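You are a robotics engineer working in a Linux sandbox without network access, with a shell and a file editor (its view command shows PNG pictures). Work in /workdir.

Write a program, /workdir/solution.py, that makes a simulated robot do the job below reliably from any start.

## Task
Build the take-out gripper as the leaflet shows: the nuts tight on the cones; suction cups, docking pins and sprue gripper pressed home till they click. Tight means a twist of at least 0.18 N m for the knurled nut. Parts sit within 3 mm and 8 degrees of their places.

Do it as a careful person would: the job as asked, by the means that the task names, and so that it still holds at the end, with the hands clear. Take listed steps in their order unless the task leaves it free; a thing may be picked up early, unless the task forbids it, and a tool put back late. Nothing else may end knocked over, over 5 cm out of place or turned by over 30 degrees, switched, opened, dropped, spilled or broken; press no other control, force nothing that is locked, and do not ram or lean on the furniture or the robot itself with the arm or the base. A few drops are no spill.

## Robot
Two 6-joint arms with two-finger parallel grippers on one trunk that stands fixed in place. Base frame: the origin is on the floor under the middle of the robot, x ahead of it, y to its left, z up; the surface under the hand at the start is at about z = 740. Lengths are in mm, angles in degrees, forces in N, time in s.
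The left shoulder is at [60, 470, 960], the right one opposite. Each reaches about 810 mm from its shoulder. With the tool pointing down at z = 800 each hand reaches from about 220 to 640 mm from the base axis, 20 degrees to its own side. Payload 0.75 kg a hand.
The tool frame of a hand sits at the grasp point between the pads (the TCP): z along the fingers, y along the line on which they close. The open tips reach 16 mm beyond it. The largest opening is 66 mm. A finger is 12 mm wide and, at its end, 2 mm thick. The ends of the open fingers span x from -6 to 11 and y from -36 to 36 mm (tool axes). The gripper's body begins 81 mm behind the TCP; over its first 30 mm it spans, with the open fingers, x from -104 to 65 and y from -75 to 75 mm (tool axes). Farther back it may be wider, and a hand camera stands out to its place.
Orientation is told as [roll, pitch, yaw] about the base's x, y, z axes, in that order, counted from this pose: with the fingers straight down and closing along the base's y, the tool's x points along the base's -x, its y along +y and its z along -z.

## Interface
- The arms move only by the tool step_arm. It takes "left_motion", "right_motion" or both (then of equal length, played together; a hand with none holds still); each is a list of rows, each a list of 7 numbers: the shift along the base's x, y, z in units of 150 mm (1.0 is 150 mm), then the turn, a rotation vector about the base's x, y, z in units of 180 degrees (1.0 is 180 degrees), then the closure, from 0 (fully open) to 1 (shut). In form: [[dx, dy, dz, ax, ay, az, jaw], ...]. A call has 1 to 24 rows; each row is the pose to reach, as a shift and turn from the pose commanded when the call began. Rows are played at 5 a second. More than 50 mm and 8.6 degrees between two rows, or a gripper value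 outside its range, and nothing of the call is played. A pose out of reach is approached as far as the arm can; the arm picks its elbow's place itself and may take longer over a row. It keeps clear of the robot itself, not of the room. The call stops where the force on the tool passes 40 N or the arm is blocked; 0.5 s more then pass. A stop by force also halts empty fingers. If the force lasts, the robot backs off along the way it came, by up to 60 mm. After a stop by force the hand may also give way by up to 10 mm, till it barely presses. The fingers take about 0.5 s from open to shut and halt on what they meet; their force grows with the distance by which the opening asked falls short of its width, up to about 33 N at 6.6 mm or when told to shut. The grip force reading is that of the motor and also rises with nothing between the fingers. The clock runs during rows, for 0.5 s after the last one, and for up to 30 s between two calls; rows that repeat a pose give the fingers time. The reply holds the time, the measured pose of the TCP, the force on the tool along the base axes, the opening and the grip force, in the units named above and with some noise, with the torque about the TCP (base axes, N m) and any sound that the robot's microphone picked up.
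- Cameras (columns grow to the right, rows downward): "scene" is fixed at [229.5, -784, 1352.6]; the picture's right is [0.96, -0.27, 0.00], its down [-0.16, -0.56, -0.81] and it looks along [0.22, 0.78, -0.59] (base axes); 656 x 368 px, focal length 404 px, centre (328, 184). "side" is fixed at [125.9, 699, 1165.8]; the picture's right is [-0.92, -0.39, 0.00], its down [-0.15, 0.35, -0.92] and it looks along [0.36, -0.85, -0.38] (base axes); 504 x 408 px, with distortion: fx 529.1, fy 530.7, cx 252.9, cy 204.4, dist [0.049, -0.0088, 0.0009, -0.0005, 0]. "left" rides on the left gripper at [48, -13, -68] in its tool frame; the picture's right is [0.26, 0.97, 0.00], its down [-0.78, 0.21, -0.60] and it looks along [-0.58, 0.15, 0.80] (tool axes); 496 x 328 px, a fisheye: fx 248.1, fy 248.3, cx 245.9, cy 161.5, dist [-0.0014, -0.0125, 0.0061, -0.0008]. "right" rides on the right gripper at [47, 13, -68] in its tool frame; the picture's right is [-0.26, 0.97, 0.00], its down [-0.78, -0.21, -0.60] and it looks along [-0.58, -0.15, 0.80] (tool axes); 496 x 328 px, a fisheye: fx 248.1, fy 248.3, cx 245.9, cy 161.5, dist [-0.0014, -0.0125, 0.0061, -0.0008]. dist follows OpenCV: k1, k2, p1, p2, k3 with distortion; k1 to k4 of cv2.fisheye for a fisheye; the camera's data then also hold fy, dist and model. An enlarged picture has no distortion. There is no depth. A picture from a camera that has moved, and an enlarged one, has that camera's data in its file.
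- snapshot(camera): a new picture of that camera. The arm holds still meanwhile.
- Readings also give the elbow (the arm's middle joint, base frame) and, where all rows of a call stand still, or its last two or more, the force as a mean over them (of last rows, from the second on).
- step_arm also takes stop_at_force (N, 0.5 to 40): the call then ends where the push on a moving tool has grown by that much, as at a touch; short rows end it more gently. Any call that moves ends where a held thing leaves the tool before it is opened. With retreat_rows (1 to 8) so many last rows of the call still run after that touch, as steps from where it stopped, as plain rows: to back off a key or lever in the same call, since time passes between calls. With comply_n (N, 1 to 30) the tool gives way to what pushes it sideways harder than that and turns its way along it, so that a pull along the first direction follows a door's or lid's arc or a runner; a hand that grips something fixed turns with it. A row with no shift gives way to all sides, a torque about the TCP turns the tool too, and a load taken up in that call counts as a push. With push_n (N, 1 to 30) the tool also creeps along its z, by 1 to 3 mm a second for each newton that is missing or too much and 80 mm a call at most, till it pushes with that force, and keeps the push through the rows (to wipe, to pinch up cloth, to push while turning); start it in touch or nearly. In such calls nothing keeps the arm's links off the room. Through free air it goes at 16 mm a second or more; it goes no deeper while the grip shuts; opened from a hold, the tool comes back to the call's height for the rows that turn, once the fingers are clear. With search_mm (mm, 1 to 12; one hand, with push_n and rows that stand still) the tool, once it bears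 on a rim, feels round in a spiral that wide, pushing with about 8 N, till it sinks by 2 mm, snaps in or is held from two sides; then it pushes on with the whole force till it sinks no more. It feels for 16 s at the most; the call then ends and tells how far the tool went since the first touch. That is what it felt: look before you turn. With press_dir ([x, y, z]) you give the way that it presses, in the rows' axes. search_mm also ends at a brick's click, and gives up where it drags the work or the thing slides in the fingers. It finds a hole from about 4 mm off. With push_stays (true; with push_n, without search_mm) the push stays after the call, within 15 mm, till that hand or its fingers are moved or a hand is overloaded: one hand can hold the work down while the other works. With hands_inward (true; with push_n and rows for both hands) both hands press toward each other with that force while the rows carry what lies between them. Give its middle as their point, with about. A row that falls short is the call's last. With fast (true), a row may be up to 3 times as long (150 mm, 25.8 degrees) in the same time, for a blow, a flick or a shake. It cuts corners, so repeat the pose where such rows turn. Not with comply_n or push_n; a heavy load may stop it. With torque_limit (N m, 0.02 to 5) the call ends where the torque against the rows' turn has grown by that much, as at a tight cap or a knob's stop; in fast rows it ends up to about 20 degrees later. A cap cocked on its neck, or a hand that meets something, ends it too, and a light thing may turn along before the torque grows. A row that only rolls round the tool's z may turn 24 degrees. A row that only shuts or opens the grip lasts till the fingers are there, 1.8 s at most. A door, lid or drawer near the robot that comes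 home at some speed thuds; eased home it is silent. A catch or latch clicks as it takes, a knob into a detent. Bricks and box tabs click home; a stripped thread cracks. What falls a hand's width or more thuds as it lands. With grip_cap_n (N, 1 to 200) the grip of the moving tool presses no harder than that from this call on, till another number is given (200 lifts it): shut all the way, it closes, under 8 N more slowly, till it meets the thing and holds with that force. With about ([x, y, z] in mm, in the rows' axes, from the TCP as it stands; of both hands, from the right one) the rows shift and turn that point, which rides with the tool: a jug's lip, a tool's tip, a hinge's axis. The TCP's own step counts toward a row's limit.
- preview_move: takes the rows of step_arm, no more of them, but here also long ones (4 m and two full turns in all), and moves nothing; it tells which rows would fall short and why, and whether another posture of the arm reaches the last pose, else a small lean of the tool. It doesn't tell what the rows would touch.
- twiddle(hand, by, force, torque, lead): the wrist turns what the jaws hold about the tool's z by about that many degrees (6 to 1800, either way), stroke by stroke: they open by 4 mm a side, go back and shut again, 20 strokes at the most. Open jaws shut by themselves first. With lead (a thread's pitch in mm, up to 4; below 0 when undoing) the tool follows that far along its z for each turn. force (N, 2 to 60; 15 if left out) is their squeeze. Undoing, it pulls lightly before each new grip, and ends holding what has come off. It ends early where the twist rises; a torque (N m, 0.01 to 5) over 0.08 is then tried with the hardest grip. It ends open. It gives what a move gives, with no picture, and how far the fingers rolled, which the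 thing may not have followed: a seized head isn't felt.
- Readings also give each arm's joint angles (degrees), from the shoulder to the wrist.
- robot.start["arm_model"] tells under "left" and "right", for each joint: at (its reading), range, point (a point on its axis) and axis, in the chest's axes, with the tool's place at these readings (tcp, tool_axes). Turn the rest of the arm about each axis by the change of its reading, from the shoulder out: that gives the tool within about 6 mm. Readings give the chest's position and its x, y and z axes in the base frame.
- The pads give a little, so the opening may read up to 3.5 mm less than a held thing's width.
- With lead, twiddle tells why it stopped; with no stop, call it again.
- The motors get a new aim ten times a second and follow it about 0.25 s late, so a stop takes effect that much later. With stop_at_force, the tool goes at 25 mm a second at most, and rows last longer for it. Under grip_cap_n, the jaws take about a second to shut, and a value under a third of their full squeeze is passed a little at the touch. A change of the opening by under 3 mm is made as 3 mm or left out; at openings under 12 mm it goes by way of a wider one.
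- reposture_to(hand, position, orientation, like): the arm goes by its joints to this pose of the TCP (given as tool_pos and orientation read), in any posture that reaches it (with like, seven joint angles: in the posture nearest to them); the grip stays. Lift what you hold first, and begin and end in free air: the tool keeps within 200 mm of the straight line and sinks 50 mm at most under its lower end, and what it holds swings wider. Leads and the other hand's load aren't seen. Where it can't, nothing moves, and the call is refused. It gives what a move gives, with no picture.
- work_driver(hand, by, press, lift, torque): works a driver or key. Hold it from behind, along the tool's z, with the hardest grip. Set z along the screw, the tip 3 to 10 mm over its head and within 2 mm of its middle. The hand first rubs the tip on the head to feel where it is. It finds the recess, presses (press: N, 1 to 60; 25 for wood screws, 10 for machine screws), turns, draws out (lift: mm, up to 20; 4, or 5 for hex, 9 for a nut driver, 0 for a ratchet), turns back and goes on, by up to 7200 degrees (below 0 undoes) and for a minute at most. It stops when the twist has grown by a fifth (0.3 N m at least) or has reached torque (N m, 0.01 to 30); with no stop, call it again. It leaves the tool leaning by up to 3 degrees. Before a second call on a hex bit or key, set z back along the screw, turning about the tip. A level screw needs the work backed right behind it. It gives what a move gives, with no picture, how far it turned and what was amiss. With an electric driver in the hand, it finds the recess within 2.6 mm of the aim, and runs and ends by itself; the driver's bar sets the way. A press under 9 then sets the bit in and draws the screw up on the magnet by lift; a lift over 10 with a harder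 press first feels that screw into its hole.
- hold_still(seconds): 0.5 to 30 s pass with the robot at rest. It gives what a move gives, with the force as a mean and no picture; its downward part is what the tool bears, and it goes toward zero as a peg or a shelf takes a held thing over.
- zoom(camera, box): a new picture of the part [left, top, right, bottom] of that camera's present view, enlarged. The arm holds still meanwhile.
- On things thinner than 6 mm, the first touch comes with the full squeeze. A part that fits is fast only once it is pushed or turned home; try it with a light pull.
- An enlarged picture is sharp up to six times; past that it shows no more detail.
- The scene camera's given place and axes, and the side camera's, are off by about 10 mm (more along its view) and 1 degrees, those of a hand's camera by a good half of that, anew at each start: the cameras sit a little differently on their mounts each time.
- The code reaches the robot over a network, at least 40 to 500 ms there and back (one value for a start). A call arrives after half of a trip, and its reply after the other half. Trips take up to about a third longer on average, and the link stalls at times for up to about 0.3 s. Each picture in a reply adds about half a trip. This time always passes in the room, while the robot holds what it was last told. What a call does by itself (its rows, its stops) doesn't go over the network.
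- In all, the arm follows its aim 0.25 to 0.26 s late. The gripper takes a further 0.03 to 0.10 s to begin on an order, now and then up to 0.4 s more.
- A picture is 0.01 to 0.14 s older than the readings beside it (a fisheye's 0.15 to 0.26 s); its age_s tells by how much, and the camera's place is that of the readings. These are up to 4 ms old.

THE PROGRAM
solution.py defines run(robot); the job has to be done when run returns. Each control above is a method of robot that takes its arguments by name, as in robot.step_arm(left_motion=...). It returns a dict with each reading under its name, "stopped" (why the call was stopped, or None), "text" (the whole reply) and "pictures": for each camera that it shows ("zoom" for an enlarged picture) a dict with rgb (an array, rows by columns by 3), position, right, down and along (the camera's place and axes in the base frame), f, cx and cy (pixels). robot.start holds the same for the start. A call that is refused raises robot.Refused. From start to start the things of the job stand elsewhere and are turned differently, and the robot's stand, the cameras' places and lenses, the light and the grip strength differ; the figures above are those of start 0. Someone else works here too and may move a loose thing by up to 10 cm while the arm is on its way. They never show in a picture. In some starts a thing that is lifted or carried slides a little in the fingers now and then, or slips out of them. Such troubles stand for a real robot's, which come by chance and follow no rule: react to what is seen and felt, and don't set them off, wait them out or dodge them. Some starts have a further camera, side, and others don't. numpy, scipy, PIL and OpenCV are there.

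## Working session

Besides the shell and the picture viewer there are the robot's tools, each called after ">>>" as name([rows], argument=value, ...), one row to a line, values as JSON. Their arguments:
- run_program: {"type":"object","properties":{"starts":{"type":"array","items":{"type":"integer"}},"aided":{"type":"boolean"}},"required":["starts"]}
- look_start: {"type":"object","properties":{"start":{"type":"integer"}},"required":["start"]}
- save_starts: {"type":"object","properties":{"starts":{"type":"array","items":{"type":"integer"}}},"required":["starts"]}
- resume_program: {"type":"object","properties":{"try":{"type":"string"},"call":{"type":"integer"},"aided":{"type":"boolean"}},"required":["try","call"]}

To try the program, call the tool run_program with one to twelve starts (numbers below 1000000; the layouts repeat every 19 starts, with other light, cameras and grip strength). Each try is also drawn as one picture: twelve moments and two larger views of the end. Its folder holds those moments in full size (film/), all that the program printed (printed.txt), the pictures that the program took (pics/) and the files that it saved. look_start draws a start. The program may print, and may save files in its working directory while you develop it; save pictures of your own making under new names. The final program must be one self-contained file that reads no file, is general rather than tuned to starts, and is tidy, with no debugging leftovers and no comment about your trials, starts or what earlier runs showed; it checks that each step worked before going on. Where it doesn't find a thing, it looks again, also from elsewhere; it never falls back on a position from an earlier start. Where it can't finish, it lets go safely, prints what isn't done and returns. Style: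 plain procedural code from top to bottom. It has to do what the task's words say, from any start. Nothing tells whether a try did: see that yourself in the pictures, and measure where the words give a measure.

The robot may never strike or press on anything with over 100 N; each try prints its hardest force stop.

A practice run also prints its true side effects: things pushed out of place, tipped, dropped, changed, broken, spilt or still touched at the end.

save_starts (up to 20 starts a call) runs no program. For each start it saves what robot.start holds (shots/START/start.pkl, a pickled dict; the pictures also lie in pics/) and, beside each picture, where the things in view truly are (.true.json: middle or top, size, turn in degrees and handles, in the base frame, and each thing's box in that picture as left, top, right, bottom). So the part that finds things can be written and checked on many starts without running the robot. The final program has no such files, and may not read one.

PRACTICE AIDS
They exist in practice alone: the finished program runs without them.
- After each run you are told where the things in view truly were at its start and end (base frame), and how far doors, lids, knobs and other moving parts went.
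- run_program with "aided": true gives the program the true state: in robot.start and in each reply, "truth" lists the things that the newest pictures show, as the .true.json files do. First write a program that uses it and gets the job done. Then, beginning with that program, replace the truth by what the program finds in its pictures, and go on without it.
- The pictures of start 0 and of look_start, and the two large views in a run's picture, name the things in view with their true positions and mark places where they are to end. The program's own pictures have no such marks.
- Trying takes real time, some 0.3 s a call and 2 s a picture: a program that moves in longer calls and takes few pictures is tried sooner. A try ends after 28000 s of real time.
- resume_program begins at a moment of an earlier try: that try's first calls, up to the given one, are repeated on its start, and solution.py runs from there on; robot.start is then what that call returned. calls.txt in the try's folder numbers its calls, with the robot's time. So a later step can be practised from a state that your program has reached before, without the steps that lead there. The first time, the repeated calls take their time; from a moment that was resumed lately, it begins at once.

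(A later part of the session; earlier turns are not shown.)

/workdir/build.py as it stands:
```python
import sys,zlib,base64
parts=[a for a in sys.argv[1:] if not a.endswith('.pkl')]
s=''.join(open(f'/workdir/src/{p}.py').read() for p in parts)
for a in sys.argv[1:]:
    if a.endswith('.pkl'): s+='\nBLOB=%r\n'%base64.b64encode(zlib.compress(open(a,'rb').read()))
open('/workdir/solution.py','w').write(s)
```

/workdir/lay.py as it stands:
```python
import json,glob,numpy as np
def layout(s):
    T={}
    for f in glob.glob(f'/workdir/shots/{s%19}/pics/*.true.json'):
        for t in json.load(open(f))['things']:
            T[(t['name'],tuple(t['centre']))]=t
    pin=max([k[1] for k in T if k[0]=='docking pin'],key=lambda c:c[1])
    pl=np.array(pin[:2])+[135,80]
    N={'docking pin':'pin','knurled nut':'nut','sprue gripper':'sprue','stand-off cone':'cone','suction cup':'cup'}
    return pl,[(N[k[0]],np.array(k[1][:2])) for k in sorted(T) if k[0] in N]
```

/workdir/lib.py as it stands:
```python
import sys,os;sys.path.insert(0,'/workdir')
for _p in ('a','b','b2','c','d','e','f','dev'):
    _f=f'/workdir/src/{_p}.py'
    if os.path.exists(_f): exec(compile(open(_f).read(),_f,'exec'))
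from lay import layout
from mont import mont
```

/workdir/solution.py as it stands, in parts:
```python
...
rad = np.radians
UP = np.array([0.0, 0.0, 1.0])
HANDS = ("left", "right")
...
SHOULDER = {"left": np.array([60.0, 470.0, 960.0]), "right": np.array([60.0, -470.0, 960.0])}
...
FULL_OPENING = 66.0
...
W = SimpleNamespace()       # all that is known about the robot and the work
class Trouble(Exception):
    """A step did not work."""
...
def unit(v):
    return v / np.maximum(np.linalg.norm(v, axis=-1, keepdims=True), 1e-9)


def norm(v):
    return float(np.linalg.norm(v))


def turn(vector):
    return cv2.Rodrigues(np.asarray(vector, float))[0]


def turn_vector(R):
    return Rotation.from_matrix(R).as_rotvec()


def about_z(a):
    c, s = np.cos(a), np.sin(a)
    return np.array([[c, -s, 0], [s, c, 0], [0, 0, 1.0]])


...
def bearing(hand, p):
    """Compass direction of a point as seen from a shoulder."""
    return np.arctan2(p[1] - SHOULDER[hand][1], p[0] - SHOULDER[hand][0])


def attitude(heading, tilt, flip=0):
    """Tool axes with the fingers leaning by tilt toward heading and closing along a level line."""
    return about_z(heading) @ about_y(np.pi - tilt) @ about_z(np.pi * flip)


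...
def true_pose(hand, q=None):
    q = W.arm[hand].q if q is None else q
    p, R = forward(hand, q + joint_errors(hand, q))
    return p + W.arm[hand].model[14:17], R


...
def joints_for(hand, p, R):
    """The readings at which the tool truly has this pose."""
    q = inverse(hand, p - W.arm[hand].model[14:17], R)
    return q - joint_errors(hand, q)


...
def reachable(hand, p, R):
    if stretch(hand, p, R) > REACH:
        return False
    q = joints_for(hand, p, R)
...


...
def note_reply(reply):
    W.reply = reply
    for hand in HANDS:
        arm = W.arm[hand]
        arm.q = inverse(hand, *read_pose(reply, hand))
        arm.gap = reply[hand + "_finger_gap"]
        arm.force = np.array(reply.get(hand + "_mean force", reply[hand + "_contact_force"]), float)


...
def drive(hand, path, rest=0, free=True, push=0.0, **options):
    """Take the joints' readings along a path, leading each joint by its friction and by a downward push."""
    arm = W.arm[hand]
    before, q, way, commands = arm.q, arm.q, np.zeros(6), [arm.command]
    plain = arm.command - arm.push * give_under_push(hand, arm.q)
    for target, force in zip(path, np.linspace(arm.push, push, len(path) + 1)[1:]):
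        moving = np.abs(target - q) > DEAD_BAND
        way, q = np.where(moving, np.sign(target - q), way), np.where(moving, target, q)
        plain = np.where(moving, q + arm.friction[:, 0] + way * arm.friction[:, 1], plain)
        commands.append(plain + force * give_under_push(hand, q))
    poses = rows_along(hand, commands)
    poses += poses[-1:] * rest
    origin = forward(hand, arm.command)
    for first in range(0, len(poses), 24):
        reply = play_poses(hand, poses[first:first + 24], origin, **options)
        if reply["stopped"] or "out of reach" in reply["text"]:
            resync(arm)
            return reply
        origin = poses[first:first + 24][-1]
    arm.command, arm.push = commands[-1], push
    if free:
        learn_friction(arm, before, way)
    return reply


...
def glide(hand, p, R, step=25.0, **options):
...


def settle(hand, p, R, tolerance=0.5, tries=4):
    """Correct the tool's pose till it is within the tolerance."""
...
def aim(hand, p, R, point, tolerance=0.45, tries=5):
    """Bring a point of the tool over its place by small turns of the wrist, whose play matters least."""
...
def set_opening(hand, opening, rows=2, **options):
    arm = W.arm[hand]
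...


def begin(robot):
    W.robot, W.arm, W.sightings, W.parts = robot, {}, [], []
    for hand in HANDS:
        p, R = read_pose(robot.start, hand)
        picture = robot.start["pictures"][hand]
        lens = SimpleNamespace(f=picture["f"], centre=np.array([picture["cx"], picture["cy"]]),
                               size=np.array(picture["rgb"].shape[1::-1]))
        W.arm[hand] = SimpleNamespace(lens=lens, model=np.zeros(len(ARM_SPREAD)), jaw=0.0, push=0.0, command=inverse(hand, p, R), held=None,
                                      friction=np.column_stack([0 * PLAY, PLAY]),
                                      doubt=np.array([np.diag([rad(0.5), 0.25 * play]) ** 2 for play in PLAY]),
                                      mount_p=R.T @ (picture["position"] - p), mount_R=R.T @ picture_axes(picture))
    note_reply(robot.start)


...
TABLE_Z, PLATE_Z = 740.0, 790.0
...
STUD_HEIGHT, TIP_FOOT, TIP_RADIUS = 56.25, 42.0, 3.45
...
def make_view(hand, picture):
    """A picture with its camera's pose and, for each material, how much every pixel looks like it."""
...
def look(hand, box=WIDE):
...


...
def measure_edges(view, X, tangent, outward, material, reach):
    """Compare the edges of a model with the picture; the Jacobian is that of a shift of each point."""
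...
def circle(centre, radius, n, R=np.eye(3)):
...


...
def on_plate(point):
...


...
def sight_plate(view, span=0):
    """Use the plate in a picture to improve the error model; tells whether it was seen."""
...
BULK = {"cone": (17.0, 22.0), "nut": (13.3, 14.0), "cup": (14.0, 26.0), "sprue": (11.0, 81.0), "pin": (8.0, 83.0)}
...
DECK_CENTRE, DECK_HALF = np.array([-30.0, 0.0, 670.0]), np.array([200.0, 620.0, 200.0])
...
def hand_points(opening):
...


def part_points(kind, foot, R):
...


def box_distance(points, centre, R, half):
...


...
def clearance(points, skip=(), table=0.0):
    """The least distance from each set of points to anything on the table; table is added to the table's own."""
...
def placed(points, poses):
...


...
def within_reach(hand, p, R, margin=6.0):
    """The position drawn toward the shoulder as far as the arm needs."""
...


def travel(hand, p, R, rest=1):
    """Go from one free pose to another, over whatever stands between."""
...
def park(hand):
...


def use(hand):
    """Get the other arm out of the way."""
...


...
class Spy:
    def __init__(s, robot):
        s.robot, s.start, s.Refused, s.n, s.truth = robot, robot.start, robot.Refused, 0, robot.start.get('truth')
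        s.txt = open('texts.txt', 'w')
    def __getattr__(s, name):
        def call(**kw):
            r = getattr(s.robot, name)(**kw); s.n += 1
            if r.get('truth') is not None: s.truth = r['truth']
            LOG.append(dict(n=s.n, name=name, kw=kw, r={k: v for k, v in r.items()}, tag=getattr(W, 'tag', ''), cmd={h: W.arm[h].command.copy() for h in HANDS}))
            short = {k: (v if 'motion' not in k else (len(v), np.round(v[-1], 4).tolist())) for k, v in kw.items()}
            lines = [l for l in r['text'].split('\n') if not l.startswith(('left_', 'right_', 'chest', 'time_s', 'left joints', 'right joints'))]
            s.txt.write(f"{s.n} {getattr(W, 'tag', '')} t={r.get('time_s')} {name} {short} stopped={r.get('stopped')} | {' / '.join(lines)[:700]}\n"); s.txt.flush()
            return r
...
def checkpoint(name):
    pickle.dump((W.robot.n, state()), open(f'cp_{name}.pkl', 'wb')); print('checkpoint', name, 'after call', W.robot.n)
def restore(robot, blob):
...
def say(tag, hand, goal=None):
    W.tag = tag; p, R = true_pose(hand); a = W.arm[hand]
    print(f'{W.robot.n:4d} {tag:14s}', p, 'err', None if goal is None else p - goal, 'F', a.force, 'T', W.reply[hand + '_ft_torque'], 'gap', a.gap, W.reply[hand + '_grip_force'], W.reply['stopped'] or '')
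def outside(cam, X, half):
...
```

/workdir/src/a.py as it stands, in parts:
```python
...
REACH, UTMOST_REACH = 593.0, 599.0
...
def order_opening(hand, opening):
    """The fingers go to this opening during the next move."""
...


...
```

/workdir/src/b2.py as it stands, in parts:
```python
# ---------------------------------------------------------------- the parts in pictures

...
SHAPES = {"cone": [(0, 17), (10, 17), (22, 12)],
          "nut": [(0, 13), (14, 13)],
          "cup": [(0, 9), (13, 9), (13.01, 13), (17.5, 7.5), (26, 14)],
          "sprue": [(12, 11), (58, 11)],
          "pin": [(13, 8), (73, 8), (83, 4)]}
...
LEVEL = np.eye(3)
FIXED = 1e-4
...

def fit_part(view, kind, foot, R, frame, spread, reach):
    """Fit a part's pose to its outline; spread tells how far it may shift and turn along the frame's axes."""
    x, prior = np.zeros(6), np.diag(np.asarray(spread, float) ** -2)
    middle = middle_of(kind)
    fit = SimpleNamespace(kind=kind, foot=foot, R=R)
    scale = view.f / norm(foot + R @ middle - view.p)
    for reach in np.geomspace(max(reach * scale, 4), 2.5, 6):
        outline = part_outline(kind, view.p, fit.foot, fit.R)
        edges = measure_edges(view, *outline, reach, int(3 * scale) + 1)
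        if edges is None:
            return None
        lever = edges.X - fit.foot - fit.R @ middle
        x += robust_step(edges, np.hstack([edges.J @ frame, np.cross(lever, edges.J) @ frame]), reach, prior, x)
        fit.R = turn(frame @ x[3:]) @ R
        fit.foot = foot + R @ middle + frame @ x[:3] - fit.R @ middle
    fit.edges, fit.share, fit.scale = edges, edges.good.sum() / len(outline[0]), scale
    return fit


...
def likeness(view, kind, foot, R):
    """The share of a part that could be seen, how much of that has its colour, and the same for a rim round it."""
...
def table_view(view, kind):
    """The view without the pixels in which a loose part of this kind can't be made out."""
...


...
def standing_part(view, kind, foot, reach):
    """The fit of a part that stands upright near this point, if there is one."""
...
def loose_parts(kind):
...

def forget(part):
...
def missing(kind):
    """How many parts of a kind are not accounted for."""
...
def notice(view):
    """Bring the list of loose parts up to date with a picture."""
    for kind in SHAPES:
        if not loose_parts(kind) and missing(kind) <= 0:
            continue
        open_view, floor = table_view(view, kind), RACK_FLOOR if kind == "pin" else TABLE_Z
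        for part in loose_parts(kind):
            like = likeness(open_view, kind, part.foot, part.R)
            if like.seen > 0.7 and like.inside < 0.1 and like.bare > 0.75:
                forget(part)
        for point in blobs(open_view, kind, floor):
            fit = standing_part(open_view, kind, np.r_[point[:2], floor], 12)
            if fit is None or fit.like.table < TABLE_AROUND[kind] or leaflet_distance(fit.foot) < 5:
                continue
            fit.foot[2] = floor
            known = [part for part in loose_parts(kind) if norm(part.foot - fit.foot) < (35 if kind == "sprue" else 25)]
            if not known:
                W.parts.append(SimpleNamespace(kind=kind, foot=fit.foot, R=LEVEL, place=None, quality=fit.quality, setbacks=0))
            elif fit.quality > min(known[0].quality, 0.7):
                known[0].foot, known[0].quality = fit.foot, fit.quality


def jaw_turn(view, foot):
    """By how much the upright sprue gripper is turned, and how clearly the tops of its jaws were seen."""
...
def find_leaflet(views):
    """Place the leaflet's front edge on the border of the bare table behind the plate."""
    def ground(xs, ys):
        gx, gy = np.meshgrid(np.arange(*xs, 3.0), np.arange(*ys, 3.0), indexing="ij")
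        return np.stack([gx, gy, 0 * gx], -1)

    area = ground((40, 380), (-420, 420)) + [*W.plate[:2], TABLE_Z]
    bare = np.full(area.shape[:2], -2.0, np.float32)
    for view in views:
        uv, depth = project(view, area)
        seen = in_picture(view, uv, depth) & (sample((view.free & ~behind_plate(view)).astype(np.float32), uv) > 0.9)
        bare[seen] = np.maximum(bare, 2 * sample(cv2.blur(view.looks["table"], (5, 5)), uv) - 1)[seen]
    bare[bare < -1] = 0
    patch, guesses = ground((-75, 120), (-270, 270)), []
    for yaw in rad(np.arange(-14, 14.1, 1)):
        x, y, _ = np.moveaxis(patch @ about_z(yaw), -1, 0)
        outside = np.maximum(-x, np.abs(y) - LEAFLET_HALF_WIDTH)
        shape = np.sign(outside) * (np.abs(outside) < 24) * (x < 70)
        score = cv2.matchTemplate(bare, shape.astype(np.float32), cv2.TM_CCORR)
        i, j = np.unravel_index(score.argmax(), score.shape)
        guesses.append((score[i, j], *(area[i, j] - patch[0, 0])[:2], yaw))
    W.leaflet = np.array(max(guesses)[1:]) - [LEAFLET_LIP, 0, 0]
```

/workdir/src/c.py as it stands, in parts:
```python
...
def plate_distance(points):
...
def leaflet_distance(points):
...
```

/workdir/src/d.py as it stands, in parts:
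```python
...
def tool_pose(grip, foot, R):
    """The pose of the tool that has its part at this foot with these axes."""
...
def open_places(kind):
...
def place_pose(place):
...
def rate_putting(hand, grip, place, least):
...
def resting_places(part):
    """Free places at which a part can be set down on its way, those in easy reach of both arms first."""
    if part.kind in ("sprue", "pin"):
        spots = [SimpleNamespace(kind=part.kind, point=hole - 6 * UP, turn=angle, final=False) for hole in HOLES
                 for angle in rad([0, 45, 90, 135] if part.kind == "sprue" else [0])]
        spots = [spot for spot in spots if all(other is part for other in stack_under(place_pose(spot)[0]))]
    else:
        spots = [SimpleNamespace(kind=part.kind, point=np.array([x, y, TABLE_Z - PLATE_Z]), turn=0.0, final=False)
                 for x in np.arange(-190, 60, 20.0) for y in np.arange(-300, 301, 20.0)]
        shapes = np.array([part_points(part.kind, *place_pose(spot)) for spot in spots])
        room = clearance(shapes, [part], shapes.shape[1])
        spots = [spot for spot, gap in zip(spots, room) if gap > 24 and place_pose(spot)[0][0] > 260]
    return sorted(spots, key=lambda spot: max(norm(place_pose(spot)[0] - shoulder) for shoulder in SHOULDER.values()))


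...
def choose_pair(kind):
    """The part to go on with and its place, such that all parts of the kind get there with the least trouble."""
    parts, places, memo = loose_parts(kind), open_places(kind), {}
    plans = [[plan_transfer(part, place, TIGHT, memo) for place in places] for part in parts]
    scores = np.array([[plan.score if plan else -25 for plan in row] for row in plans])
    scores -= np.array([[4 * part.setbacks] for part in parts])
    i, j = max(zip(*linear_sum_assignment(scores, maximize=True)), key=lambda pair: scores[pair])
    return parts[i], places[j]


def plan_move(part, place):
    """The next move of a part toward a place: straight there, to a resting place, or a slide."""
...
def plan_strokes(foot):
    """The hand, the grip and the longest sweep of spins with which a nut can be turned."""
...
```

```bash
cd /workdir && cat > src/e.py <<'E'


# ---------------------------------------------------------------- looking about

SIGHT = unit(np.array([0.0, -0.25, 1.0]))       # in the camera's axes, a little above the fingers

# Viewpoints as swing, tilt, flip, distance; and points of the table, for the left arm, as x, y, swing.
CALIBRATION = [(-15, 0, 0, 380), (0, 5, 0, 230), (50, 15, 0, 190), (-50, 25, 0, 190), (0, 35, 0, 170), (45, 30, 1, 200)]
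SURVEY = [(290, 110, 0), (570, 110, 20), (570, 350, 0), (320, 350, 0)]


def side(hand):
    return np.sign(SHOULDER[hand][1])


def viewpoint(hand, target, swing, tilt, flip, distance, lowest=0.0):
    """A free tool pose whose camera looks at the target, or None."""
    arm = W.arm[hand]
    R = attitude(bearing(hand, target) - side(hand) * rad(swing), rad(tilt), flip)
    p = target - distance * (R @ arm.mount_R @ SIGHT) - R @ arm.mount_p
    for rise in range(0, 150, 10):
        there = within_reach(hand, p + rise * UP, R)
        if there[2] > lowest and clearance(placed(hand_points(FULL_OPENING), there, R)) > 22:
            return (there, R) if reachable(hand, there, R) else None
    return None


def in_sight(hand, p, R, points):
    """The share of the points that the hand's camera would see from a pose."""
    arm = W.arm[hand]
    eye = p + R @ arm.mount_p
    rays = points[:, None] + (eye - points)[:, None] * np.linspace(0.01, 1, 40)[None, :, None]
    hidden = np.min([plate_distance(rays), leaflet_distance(rays) + 5, box_distance(rays, DECK_CENTRE, LEVEL, DECK_HALF) + 10], 0)
    return ((hidden.min(1) > 0) & (unit(points - eye) @ (R @ arm.mount_R @ SIGHT) > np.cos(rad(27)))).mean()


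def viewpoints(hand, points, distance):
    """Poses from which the points can be seen, the best first."""
    target, rated = points.mean(0), []
    for swing in (0, 30, -30, 60, -60, 90, -90):
        for tilt, flip in ((0, 0), (15, 0), (30, 0), (15, 1), (30, 1), (42, 1)):
            pose = viewpoint(hand, target, swing, tilt, flip, distance)
            if pose:
                ray = pose[0] + pose[1] @ W.arm[hand].mount_p - target
                rated.append((in_sight(hand, *pose, points) + 0.3 * unit(ray)[2] - norm(ray) / 700 - abs(swing) / 2000, pose))
    return [pose for _, pose in sorted(rated, key=lambda entry: -entry[0])]


def look_from(hand, pose):
    travel(hand, *pose, rest=2)
    return look(hand)


def find_plate(hand):
    """Sight the plate from high up, trying other aims till it is found."""
    guess = W.plate[:3].copy()
    for dx, dy in ((0, 0), (-70, 0), (70, 0), (0, 100), (0, -100), (-70, 100), (-70, -100), (70, 100), (70, -100)):
        pose = viewpoint(hand, guess + (dx, dy, 0), *CALIBRATION[0], lowest=870)
        if pose and sight_plate(look_from(hand, pose), 70 if W.sightings else 180):
            return
    raise Trouble("the base plate was not found")


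def calibrate(hand):
    """Fit an arm's error model to views of the plate, then look over its side of the table."""
    use(hand)
    find_plate(hand)
    W.leaflet = np.array([W.plate[0] + 150, W.plate[1], 0.0])
    pictures, sighted = [], 0
    for settings in CALIBRATION[1:] * 2:
        pose = viewpoint(hand, W.plate[:3], *settings, lowest=870)
        if pose and sighted < len(CALIBRATION) - 1:
            view = look_from(hand, pose)
            sighted += bool(sight_plate(view, 60 if sighted < 3 else 0) or sight_plate(view, 60))
            pictures.append((hand, view.picture))
    if sighted < 3:
        raise Trouble(f"the {hand} camera could not make out the base plate")
    for x, y, swing in SURVEY:
        pose = viewpoint(hand, np.array([x, side(hand) * y, TABLE_Z]), swing, 0, 0, 290, lowest=870)
        if pose:
            pictures.append((hand, look_from(hand, pose).picture))
    return pictures


def survey():
    pictures = calibrate("right") + calibrate("left")
    find_leaflet(make_view(*entry) for entry in pictures)
    for entry in pictures:
        notice(make_view(*entry))
    search(list(SHAPES))


def search(kinds):
    """Look round the plate and then over the table till no part of these kinds is missing."""
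    near = [on_plate(np.array([x, y, TABLE_Z - PLATE_Z])) for x, y in
            ((100, 70), (100, -70), (0, 160), (0, -160), (-105, 70), (-105, -70), (130, 200), (130, -200))]
    far = [np.array([x, y, TABLE_Z]) for y in (250, -250, 430, -430) for x in (270, 450, 630)]
    for target in near + far:
        if all(missing(kind) <= 0 for kind in kinds):
            return
        hand = "left" if target[1] > 0 else "right"
        log('search', hand, target, [(k, missing(k)) for k in kinds])  #D
        use(hand)
        for pose in viewpoints(hand, circle(target + 10 * UP, 20.0, 12)[0], 200)[:1]:
            notice(look_from(hand, pose))


def inspect(hand, part, hover):
    """Find a loose part exactly, from where the hand waits over it if it can be seen from there."""
    points = part_points(part.kind, part.foot, part.R)
    poses = [hover] if in_sight(hand, *hover, points) > 0.85 else []
    for attempt in range(3):
        poses = poses or viewpoints(hand, points, 140)[:8:4]
        if not poses:
            break
        view = look_from(hand, poses.pop(0))
        notice(view)
        if not any(other is part for other in W.parts):
            break
        fit = standing_part(table_view(view, part.kind), part.kind, part.foot, 6)
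        log('   inspect', part.kind, part.foot, fit and (fit.foot - part.foot, round(fit.share, 2), round(fit.scale, 1), round(fit.like.seen, 2), round(fit.like.inside, 2), round(fit.like.rim, 2)), truth(part))  #D
        if fit and fit.scale > 1.2:
            part.foot = np.r_[fit.foot[:2], part.foot[2]]
            if part.kind != "sprue":
                return
            angle, clarity = jaw_turn(view, part.foot)
            log('   jaws', np.degrees(angle), clarity)  #D
            part.R = about_z(angle)
            if clarity > 0.7 or attempt == 2:
                return
    forget(part)
    raise Trouble(f"a {part.kind} was not where it had been seen")


# ---------------------------------------------------------------- handling

HELD_GAP = {"cone": 34.6, "nut": 25.9, "cup": 22.0, "sprue": 20.6, "pin": 15.0}
FEELERS = [(0, 0), (0, 0), (1.6, 0), (-1.6, 0), (0, 1.6), (0, -1.6)]


def grips_it(hand, kind):
    return abs(W.arm[hand].gap - HELD_GAP[kind]) < (6.5 if kind == "cup" else 3.0)


def lifted(hand, p, R, height):
    return within_reach(hand, p + height * UP, R), R


def hover_pose(plan):
    """Where the hand waits, with its fingertips clear of the part's top."""
    top = plan.part.foot[2] + BULK[plan.part.kind][1]
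    return lifted(plan.hand, plan.p, plan.R, max(top + 32 - plan.p[2], 25))


def rise(hand, height):
    p, R = true_pose(hand)
    glide(hand, *lifted(hand, p, R, height), step=10, rest=2)


def come_down(hand, p, R, start):
    """Go straight down to a pose from a height over it."""
    arm = W.arm[hand]
    over = p + start * UP if reachable(hand, p + start * UP, R, UTMOST_REACH) else lifted(hand, p, R, start)[0]
    glide(hand, over, R)
    settle(hand, over, R, 1.5, 2)
    friction = arm.friction.copy()
    glide(hand, p + 4 * UP, R, step=8)
    settle(hand, p, R, 1.2, 3)
    say('down', hand, p)  #D
    if norm(true_pose(hand)[0] - p) > 4:
        arm.friction = friction
        raise Trouble(f"the {hand} fingers met something on their way down")


def see_in_hand(view, doubt):
    """Measure how the held part sits between the fingers; doubt is by how many mm it may have slid."""
    arm = W.arm[view.hand]
    kind, (p, R) = arm.held.kind, true_pose(view.hand, view.q)
    for slid in (doubt, 3 * doubt):
        spread = [slid, 0.5, slid, rad(0.5), rad(1.5 * slid), rad(0.5)]
        fit = fit_part(view, kind, p + R @ arm.grip.foot, R @ arm.grip.R, R, spread, 2.5 * slid, pinched=R[:, 1])
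        log('   inhand', kind, arm.grip.foot, fit and (R.T @ (fit.foot - p) - arm.grip.foot, np.degrees(turn_vector(R.T @ fit.R @ arm.grip.R.T)), round(fit.edges.good.mean(), 2), fit.edges.good.sum()))  #D
        if fit and fit.edges.good.mean() > 0.5 and fit.edges.good.sum() > 15:
            arm.grip = SimpleNamespace(kind=kind, foot=R.T @ (fit.foot - p), R=R.T @ fit.R)
            return True
    return False


def take(plan):
    hand, part, arm = plan.hand, plan.part, W.arm[plan.hand]
    hover = hover_pose(plan)
    order_opening(hand, OPENING[part.kind])
    travel(hand, *hover)
    come_down(hand, plan.p, plan.R, hover[0][2] - plan.p[2] - 8)
    set_opening(hand, 0)
    say('shut', hand, plan.p)  #D
    if not grips_it(hand, part.kind):
        set_opening(hand, OPENING[part.kind])
        raise Trouble(f"the fingers did not shut on the {part.kind}")
    p, R = true_pose(hand)
    arm.held = part
    arm.grip = SimpleNamespace(kind=part.kind, foot=R.T @ (part.foot - p) * (1, 0, 1), R=R.T @ part.R)
    arm.grip.R = turn(np.cross(arm.grip.R[:, 2], arm.grip.R[:, 2] * (1, 0, 1))) @ arm.grip.R
    glide(hand, p + 20 * UP, R, step=7)
    rise(hand, 25)
    see_in_hand(look(hand), 1.5)


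def slide(plan):
    """Put a corner of the shut fingers into a part's bore and draw the part over the table."""
    hand, part = plan.hand, plan.part
    order_opening(hand, 0)
    travel(hand, *hover_pose(plan))
    glide(hand, plan.p + 11 * UP, plan.R, step=8)
    glide(hand, plan.p + 7 * UP, plan.R, step=2)
    aim(hand, plan.p + 7 * UP, plan.R, plan.corner, 0.7)
    say('over bore', hand, plan.p)  #D
    glide(hand, plan.p, plan.R, step=2, free=False)
    say('in bore', hand, plan.p)  #D
    shot(part.foot)  #D
    drive(hand, [joints_for(hand, plan.p, plan.R)], rest=1, free=False, push=3.0)
    say('pressing', hand, plan.p)  #D
    glide(hand, plan.p + plan.shift, plan.R, step=5, free=False, push=3.0)
    say('slid', hand, plan.p + plan.shift)  #D
    p, R = true_pose(hand)
    part.foot = np.r_[(p + R @ plan.corner)[:2], part.foot[2]]
    shot(part.foot)  #D
    glide(hand, *lifted(hand, p, R, 8), step=3, free=False)
    rise(hand, 25)


def foot_height(hand):
    return W.arm[hand].held.foot[2] - W.plate[2]


def press_home(hand, p, R):
    """Push straight down, harder and harder, till the part clicks."""
    W.clicked = False
    for force in (5, 9, 13, 17, 21):
        clicked = W.clicked
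        goal = joints_for(hand, np.r_[p[:2], true_pose(hand)[0][2] - 1.5], R)
        drive(hand, [goal] * 2, rest=2, free=False, push=force)
        say(f'push {force} {foot_height(hand):.1f}', hand, p)  #D
        if clicked:
            break
    drive(hand, [W.arm[hand].q] * 2, free=False)
    return W.clicked


def lead_home(hand, place, pose_at):
    """Lower the held part from just over its stud or hole; tells whether it has got where it should."""
    kind, entry = place.kind, ENTRY[place.kind]
    if kind in ("cone", "nut"):
        glide(hand, *pose_at(entry - 8), step=3, free=False)
        say(f'entering {foot_height(hand):.1f}', hand, pose_at(entry - 8)[0])  #D
        if foot_height(hand) > entry - 4:
            return False
        end = THREAD_START if kind == "nut" else HOME[kind]
        glide(hand, *pose_at(end + 8), step=5, free=False)
        glide(hand, *pose_at(end - 1), step=3, free=False, rest=1)
        if foot_height(hand) > end + 1.5:
            drive(hand, [joints_for(hand, *pose_at(end))] * 2, rest=1, free=False, push=5.0)
            drive(hand, [W.arm[hand].q] * 2, free=False)
        say(f'lowered {foot_height(hand):.1f}', hand, pose_at(end)[0])  #D
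        return foot_height(hand) < end + 4
    glide(hand, *pose_at(entry - 3), step=2, free=False)
    say(f'entering {foot_height(hand):.1f}', hand, pose_at(entry - 3)[0])  #D
    if place.final:
        return press_home(hand, *pose_at(HOME[kind]))
    for _ in range(3):
        if foot_height(hand) > place.point[2] + 1.5:
            drive(hand, [joints_for(hand, *pose_at(place.point[2]))] * 2, rest=1, free=False, push=4.0)
    drive(hand, [W.arm[hand].q] * 2, free=False)
    return foot_height(hand) < -3.5


def let_go(hand, place):
    arm = W.arm[hand]
    part, arm.held = arm.held, None
    if place.point[2] > -20:
        part.foot, part.R = place_pose(place)
        part.foot[2] += THREAD_START - HOME["nut"] if part.kind == "nut" else 0
    else:
        part.foot, part.R = np.r_[part.foot[:2], TABLE_Z], LEVEL
    part.place = place if place.final else None
    set_opening(hand, OPENING[part.kind])
    p, R = true_pose(hand)
    glide(hand, p + 12 * UP, R, step=6)
    rise(hand, max(part.foot[2] + BULK[part.kind][1], W.plate[2] + STUD_HEIGHT if place.final else 0) + 20 - p[2])
    return part


def put(hand, place):
    """Carry the held part to a place and leave it there."""
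    arm = W.arm[hand]
    scores = rate_putting(hand, arm.grip, place, BARELY)
    if place.kind == "sprue":
        scores[np.arange(len(SPINS)) % (len(SPINS) // 2) > 0] = NEVER
    if scores.max() == NEVER:
        raise Trouble(f"the {place.kind} can't be brought to its place as it is held")
    spin, offset = SPINS[scores.argmax()], np.zeros(3)

    def pose_at(height):
        foot, R = place_pose(place)
        return tool_pose(arm.grip, foot + offset + (height - place.point[2]) * UP, R @ spin)

    if place.point[2] < -20:
        travel(hand, *lifted(hand, *pose_at(place.point[2]), 35))
        glide(hand, *pose_at(place.point[2] + 6), step=8)
        glide(hand, *pose_at(place.point[2] - 0.5), step=2, free=False, rest=1)
        say('set down', hand, pose_at(place.point[2])[0])  #D
        return let_go(hand, place)
    entry = ENTRY[place.kind]
    for attempt, feeler in enumerate(FEELERS):
        view = look_from(hand, lifted(hand, *pose_at(entry), 24))
        seen = sight_plate(view)
        see_in_hand(view, 1.0 if attempt == 0 else 2.0)
        offset = np.r_[feeler, 0.0] + (0.7 * seeming_shift(view, seen, place.point + (entry - place.point[2]) * UP) if seen else 0)
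        glide(hand, *pose_at(entry + 9), step=6)
        glide(hand, *pose_at(entry + 5), step=2)
        aim(hand, *pose_at(entry + 5), arm.grip.foot)
        log('   aimed', offset, about_z(-W.plate[3]) @ (arm.held.foot - W.plate[:3]) - place.point)  #D
        if lead_home(hand, place, pose_at):
            return let_go(hand, place)
        shot(arm.held.foot)  #D
        glide(hand, *pose_at(entry + 8), step=4, free=False)
    raise Trouble(f"the {place.kind} would not go into its place")


def seeming_shift(view, seen, point):
    """How far from where the model has it a point of the plate appeared in a picture."""
    return view.p + view.R @ seen.R.T @ (point - seen.p) - on_plate(point)


def height_in_place(view, part):
    """The height of a mounted part's foot over the plate, or None where it can't be made out."""
    fit = fit_part(view, part.kind, part.foot, part.R, LEVEL, [0.5, 0.5, 4.0, FIXED, FIXED, FIXED], 5)
    like = fit and likeness(view, part.kind, fit.foot, fit.R)
    log('   in place', part.kind, fit and (fit.foot - on_plate(part.place.point), round(fit.edges.good.mean(), 2), fit.edges.good.sum(), round(like.inside, 2)), truth(part))  #D
    if fit is None or fit.edges.good.sum() < 12 or fit.edges.good.mean() < 0.3 or like.inside < 0.3:
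        return None
    return fit.foot[2] - W.plate[2]


def tighten(nut):
    """Run a nut down its stud, stroke by stroke, till it sits on its cone and the fingers slip round it."""
    hand, grip, first, sweep = plan_strokes(place_pose(nut.place)[0])
    arm, fast = W.arm[hand], {"fast": True} if abs(grip.R[0, 2]) < 0.01 else {}
    log('tighten', hand, np.degrees([np.arcsin(grip.R[0, 2]), first, sweep]))  #D

    def pose_at(spin, height):
        return tool_pose(grip, np.r_[place_pose(nut.place)[0][:2], W.plate[2] + height], about_z(spin))

    def swing(start, end, heights, **options):
        count = int(abs(end - start) / rad(21 if fast else 7.3)) + 1
        way = zip(np.linspace(start, end, count + 1)[1:], np.linspace(*heights, count + 1)[1:])
        drive(hand, [joints_for(hand, *pose_at(*step)) for step in way], **fast, **options)

    use(hand)
    order_opening(hand, OPENING["nut"] + 4)
    height = nut.foot[2] - W.plate[2]
    sight_plate(look_from(hand, lifted(hand, *pose_at(first, height), STUD_HEIGHT + 18 - height)))
    come_down(hand, *pose_at(first, height), STUD_HEIGHT + 6 - height)
    measured, spare, strokes = None, 0.0, int(np.ceil(rad(235) / sweep))
    sink = THREAD_PITCH * sweep / (2 * np.pi)
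    for _ in range(24):
        for _ in range(strokes):
            set_opening(hand, 0)
            if not grips_it(hand, "nut"):
                raise Trouble("the fingers did not shut on the nut")
            lower = max(height - sink, HOME["nut"])
            swing(first, first - sweep, (height, lower), free=False, push=2.0)
            say('stroke', hand, pose_at(first - sweep, lower)[0])  #D
            height = lower
            set_opening(hand, OPENING["nut"] + 4)
            swing(first - sweep, first, (height, height))
            settle(hand, *pose_at(first, height), 1.3, 2)
        nut.foot[2] = W.plate[2] + height
        before, measured = measured, height_in_place(look(hand), nut)
        if measured is None:
            continue
        height = max(measured, HOME["nut"])
        if before is not None and before < HOME["nut"] + 1.2:
            spare += strokes * sweep
            if spare > rad(460) and before - measured < 0.4 * strokes * sink:
                nut.foot[2], nut.tight = W.plate[2] + HOME["nut"], True
                return rise(hand, STUD_HEIGHT + 18 - height)
    raise Trouble("a nut would not run down its stud")
E
cat > src/f.py <<'E'


# ---------------------------------------------------------------- the job

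def holder():
    return next((hand for hand in HANDS if W.arm[hand].held), None)


def advance(kind):
    """Make one move toward having the parts of a kind mounted."""
    if len(loose_parts(kind)) < len(open_places(kind)):
        search([kind])
    if not loose_parts(kind):
        raise Trouble(f"no loose {kind} was found")
    part, place = choose_pair(kind)
    part.setbacks += 1
    plan = plan_move(part, place)
    for _ in range(3):
        log('plan', kind, part.foot, place.point, plan.hand, 'score %.1f' % plan.score, 'shift', plan.shift, 'z', plan.R[:, 2], plan.shift is None and plan.place.point)  #D
        hand, hover = plan.hand, hover_pose(plan)
        use(hand)
        order_opening(hand, OPENING[kind])
        inspect(hand, part, hover)
        plan = plan_move(part, place)
        if plan.hand == hand and norm(hover_pose(plan)[0] - hover[0]) < 40:
            break
    use(plan.hand)
    if plan.shift is not None:
        slide(plan)
    else:
        take(plan)
        put(plan.hand, plan.place)
        if part.place:
            height_in_place(look(plan.hand), part)
    part.setbacks -= 1


def recover():
    """After trouble: draw back, and set down or write off what was in a hand."""
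    for hand in HANDS:
        arm = W.arm[hand]
        if arm.held:
            set_opening(hand, 0)
            if not grips_it(hand, arm.held.kind):
                log('LOST', arm.held.kind, arm.held.foot, arm.gap)  #D
                forget(arm.held)
                arm.held = None
                look(hand)  #D
        if true_pose(hand)[0][2] < 900:
            rise(hand, 40)
        if arm.held:
            for place in open_places(arm.held.kind) + resting_places(arm.held):
                if rate_putting(hand, arm.grip, place, TIGHT).max() > NEVER:
                    put(hand, place)
                    break


def persist(work, done, patience):
    """Repeat a piece of work till it is done, putting up with so many setbacks."""
    setback = False
    for _ in range(40):
        try:
            if setback:
                recover()
            setback = False
            if done():
                return
            work()
        except Trouble as trouble:
            log('TROUBLE', trouble)  #D
            patience, setback = patience - 1, True
            if patience < 0:
                raise
    raise Trouble("the work made no headway")


def slack_nuts():
    return [part for part in W.parts if part.kind == "nut" and part.place and not part.tight]


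def assemble():
    survey()
    checkpoint('survey')  #D
    for kind in ("cone", "nut", "sprue", "cup", "pin"):
        persist(lambda: advance(kind), lambda: not open_places(kind), 8)
        checkpoint(kind)  #D
        if kind == "nut":
            persist(lambda: tighten(slack_nuts()[0]), lambda: not slack_nuts(), 6)
            checkpoint('tight')  #D


def run(robot):
    robot = Spy(robot)  #D
    begin(robot)
    keep_cams(robot)  #D
    try:
        assemble()
    except Trouble as trouble:
        print("Not finished:", trouble)
    except Exception: log(format_exc()); print('CRASH', format_exc()[-300:])  #D
    try:
        for hand in HANDS:
            park(hand)
    finally: dump()  #D
E
python3 - <<'E'
s=open('/workdir/src/b2.py').read()
s=s.replace("quality=fit.quality, setbacks=0))","quality=fit.quality,\n                                               setbacks=0, tight=False))")
s=s.replace('''def fit_part(view, kind, foot, R, frame, spread, reach):
    """Fit a part's pose to its outline; spread tells how far it may shift and turn along the frame's axes."""
''','''def fit_part(view, kind, foot, R, frame, spread, reach, pinched=None):
    """Fit a part's pose to its outline; spread tells how far it may shift and turn along the frame's axes.

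    A cup that is pinched along some direction is oval; only what lies across that direction is used then.
    """
''').replace('''        edges = measure_edges(view, *outline, reach, int(3 * scale) + 1)
''','''        if kind == "cup" and pinched is not None:
            outline = [x[np.abs((outline[0] - fit.foot) @ pinched) < 6.5] for x in outline]
        edges = measure_edges(view, *outline, reach, int(3 * scale) + 1)
''')
open('/workdir/src/b2.py','w').write(s)
E
cat > src/dev.py <<'E'

# ---- development only
import pickle, time, sys
from traceback import format_exc
np.set_printoptions(precision=1, suppress=True, linewidth=250)
LOG = []
LOGFILE = []
class Spy:
    def __init__(s, robot):
        s.robot, s.start, s.Refused, s.n, s.truth = robot, robot.start, robot.Refused, 0, robot.start.get('truth')
        s.txt = open('texts.txt', 'w'); LOGFILE.append(open('log.txt', 'w'))
    def __getattr__(s, name):
        def call(**kw):
            r = getattr(s.robot, name)(**kw); s.n += 1
            if r.get('truth') is not None: s.truth = r['truth']
            if name == 'zoom' and kw['camera'] in HANDS:
                pic = dict(r['pictures']['zoom']); pic['rgb'] = cv2.imencode('.jpg', pic['rgb'], [1, 95])[1]
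                LOG.append(dict(n=s.n, hand=kw['camera'], picture=pic, truth=r.get('truth'), state=pickle.dumps({k: v for k, v in state().items() if k != 'sightings'})))
            short = {k: (v if 'motion' not in k else (len(v), np.round(v[-1], 3).tolist())) for k, v in kw.items()}
            lines = [l for l in r['text'].split('\n') if not l.startswith(('left_', 'right_', 'chest', 'time_s', 'left joints', 'right joints'))]
            s.txt.write(f"{s.n} t={r.get('time_s')} {name} {short} stopped={r.get('stopped')} | {' / '.join(lines)[:400]}\n"); s.txt.flush()
            heard = [l for l in lines if l.startswith('heard') or 'out of reach' in l]
            if heard or r.get('stopped'): log('   !!', heard, r.get('stopped'))
            return r
        return call
def log(*a):
    if LOGFILE: print(f"{W.robot.n:4d} {W.reply.get('time_s', 0):6.0f}", ' '.join(str(x) for x in a).replace('np.float64', '').replace('np.int64', '').replace('array', '').replace('np.float32', ''), file=LOGFILE[0], flush=True)
def state(): return {k: v for k, v in vars(W).items() if k not in ('robot', 'reply')}
def checkpoint(name):
    pickle.dump((W.robot.n, state()), open(f'cp_{name}.pkl', 'wb')); log('CHECKPOINT', name)
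def restore(robot, blob):
    import base64, zlib
    n, st = pickle.loads(zlib.decompress(base64.b64decode(blob))); vars(W).update(st); W.robot = robot; robot.n = n; W.reply = robot.start
def dump(): pickle.dump(LOG, open('log.pkl', 'wb'))
def say(tag, hand, goal=None):
    p, R = true_pose(hand)
    log('  ', tag, 'err', None if goal is None else p - goal, 'F', np.array(W.reply[hand + '_contact_force']), 'Tz', W.reply[hand + '_ft_torque'][2], 'gap', W.arm[hand].gap)
def truth(part):
    T = [t for t in (W.robot.truth or []) if part.kind in t['name']]
    if not T: return ''
    t = min(T, key=lambda t: norm(np.array(t['centre'][:2]) - part.foot[:2])); return 'TRUE', t['centre'], t['yaw'], t['tilt']
def shot(X, half=60):
    cam = 'side' if 'side' in W.cams else 'scene'; p = W.cams[cam]
    d = np.array(X) + 15 * UP - p['position']; z = d @ p['along']
    u, v = p['cx'] + p['f'] * d @ p['right'] / z, p['cy'] + p['f'] * d @ p['down'] / z; w = half * p['f'] / z
    H, Wd = p['shape']
    if SHOTS and 0 < u < Wd and 0 < v < H: W.robot.zoom(camera=cam, box=[float(x) for x in (max(0, u - w), max(0, v - w), min(Wd, u + w), min(H, v + w))]); log('   shot', cam)
SHOTS = True
def keep_cams(robot):
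    W.cams = {k: dict({a: b for a, b in p.items() if a != 'rgb'}, shape=p['rgb'].shape[:2]) for k, p in robot.start['pictures'].items()}
def drawfit(view, edges, k=1, im=None):
    if im is None: im = cv2.resize(view.rgb[..., ::-1].astype(np.uint8), None, fx=k, fy=k, interpolation=cv2.INTER_CUBIC)
    for uv, i in zip(edges.uv, edges.good): cv2.circle(im, tuple(((uv + .5) * k - .5).round().astype(int)), 1, (0, 255, 0) if i else (255, 0, 255), -1)
    return im
E
cat > off.py <<'E'
exec(open('/workdir/lib.py').read())
import glob,json
def load(run): return pickle.load(open(glob.glob(f'/workdir/runs/{run}*/log.pkl')[0],'rb'))
def view_of(L,n):
    e=next(e for e in L if e['n']>=n); vars(W).update(pickle.loads(e['state'])); W.sightings=[]; W.truth=e['truth']
    v=make_view(e['hand'],dict(e['picture'],rgb=cv2.imdecode(e['picture']['rgb'],1))); v.n=e['n']; return v
def bgr(v,g=1.): return (255*(v.rgb[...,::-1]/255.)**g).astype(np.uint8).copy()
E
python3 build.py a b b2 c d e dev f && python3 -m pyflakes solution.py 2>&1 | head; python3 -c "
import importlib.util,sys
spec=importlib.util.spec_from_file_location('s','solution.py'); m=importlib.util.module_from_spec(spec); spec.loader.exec_module(m); print('ok')"; wc -l solution.py
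```

```text
python3.13: No module named pyflakes
ok
1746 solution.py
```

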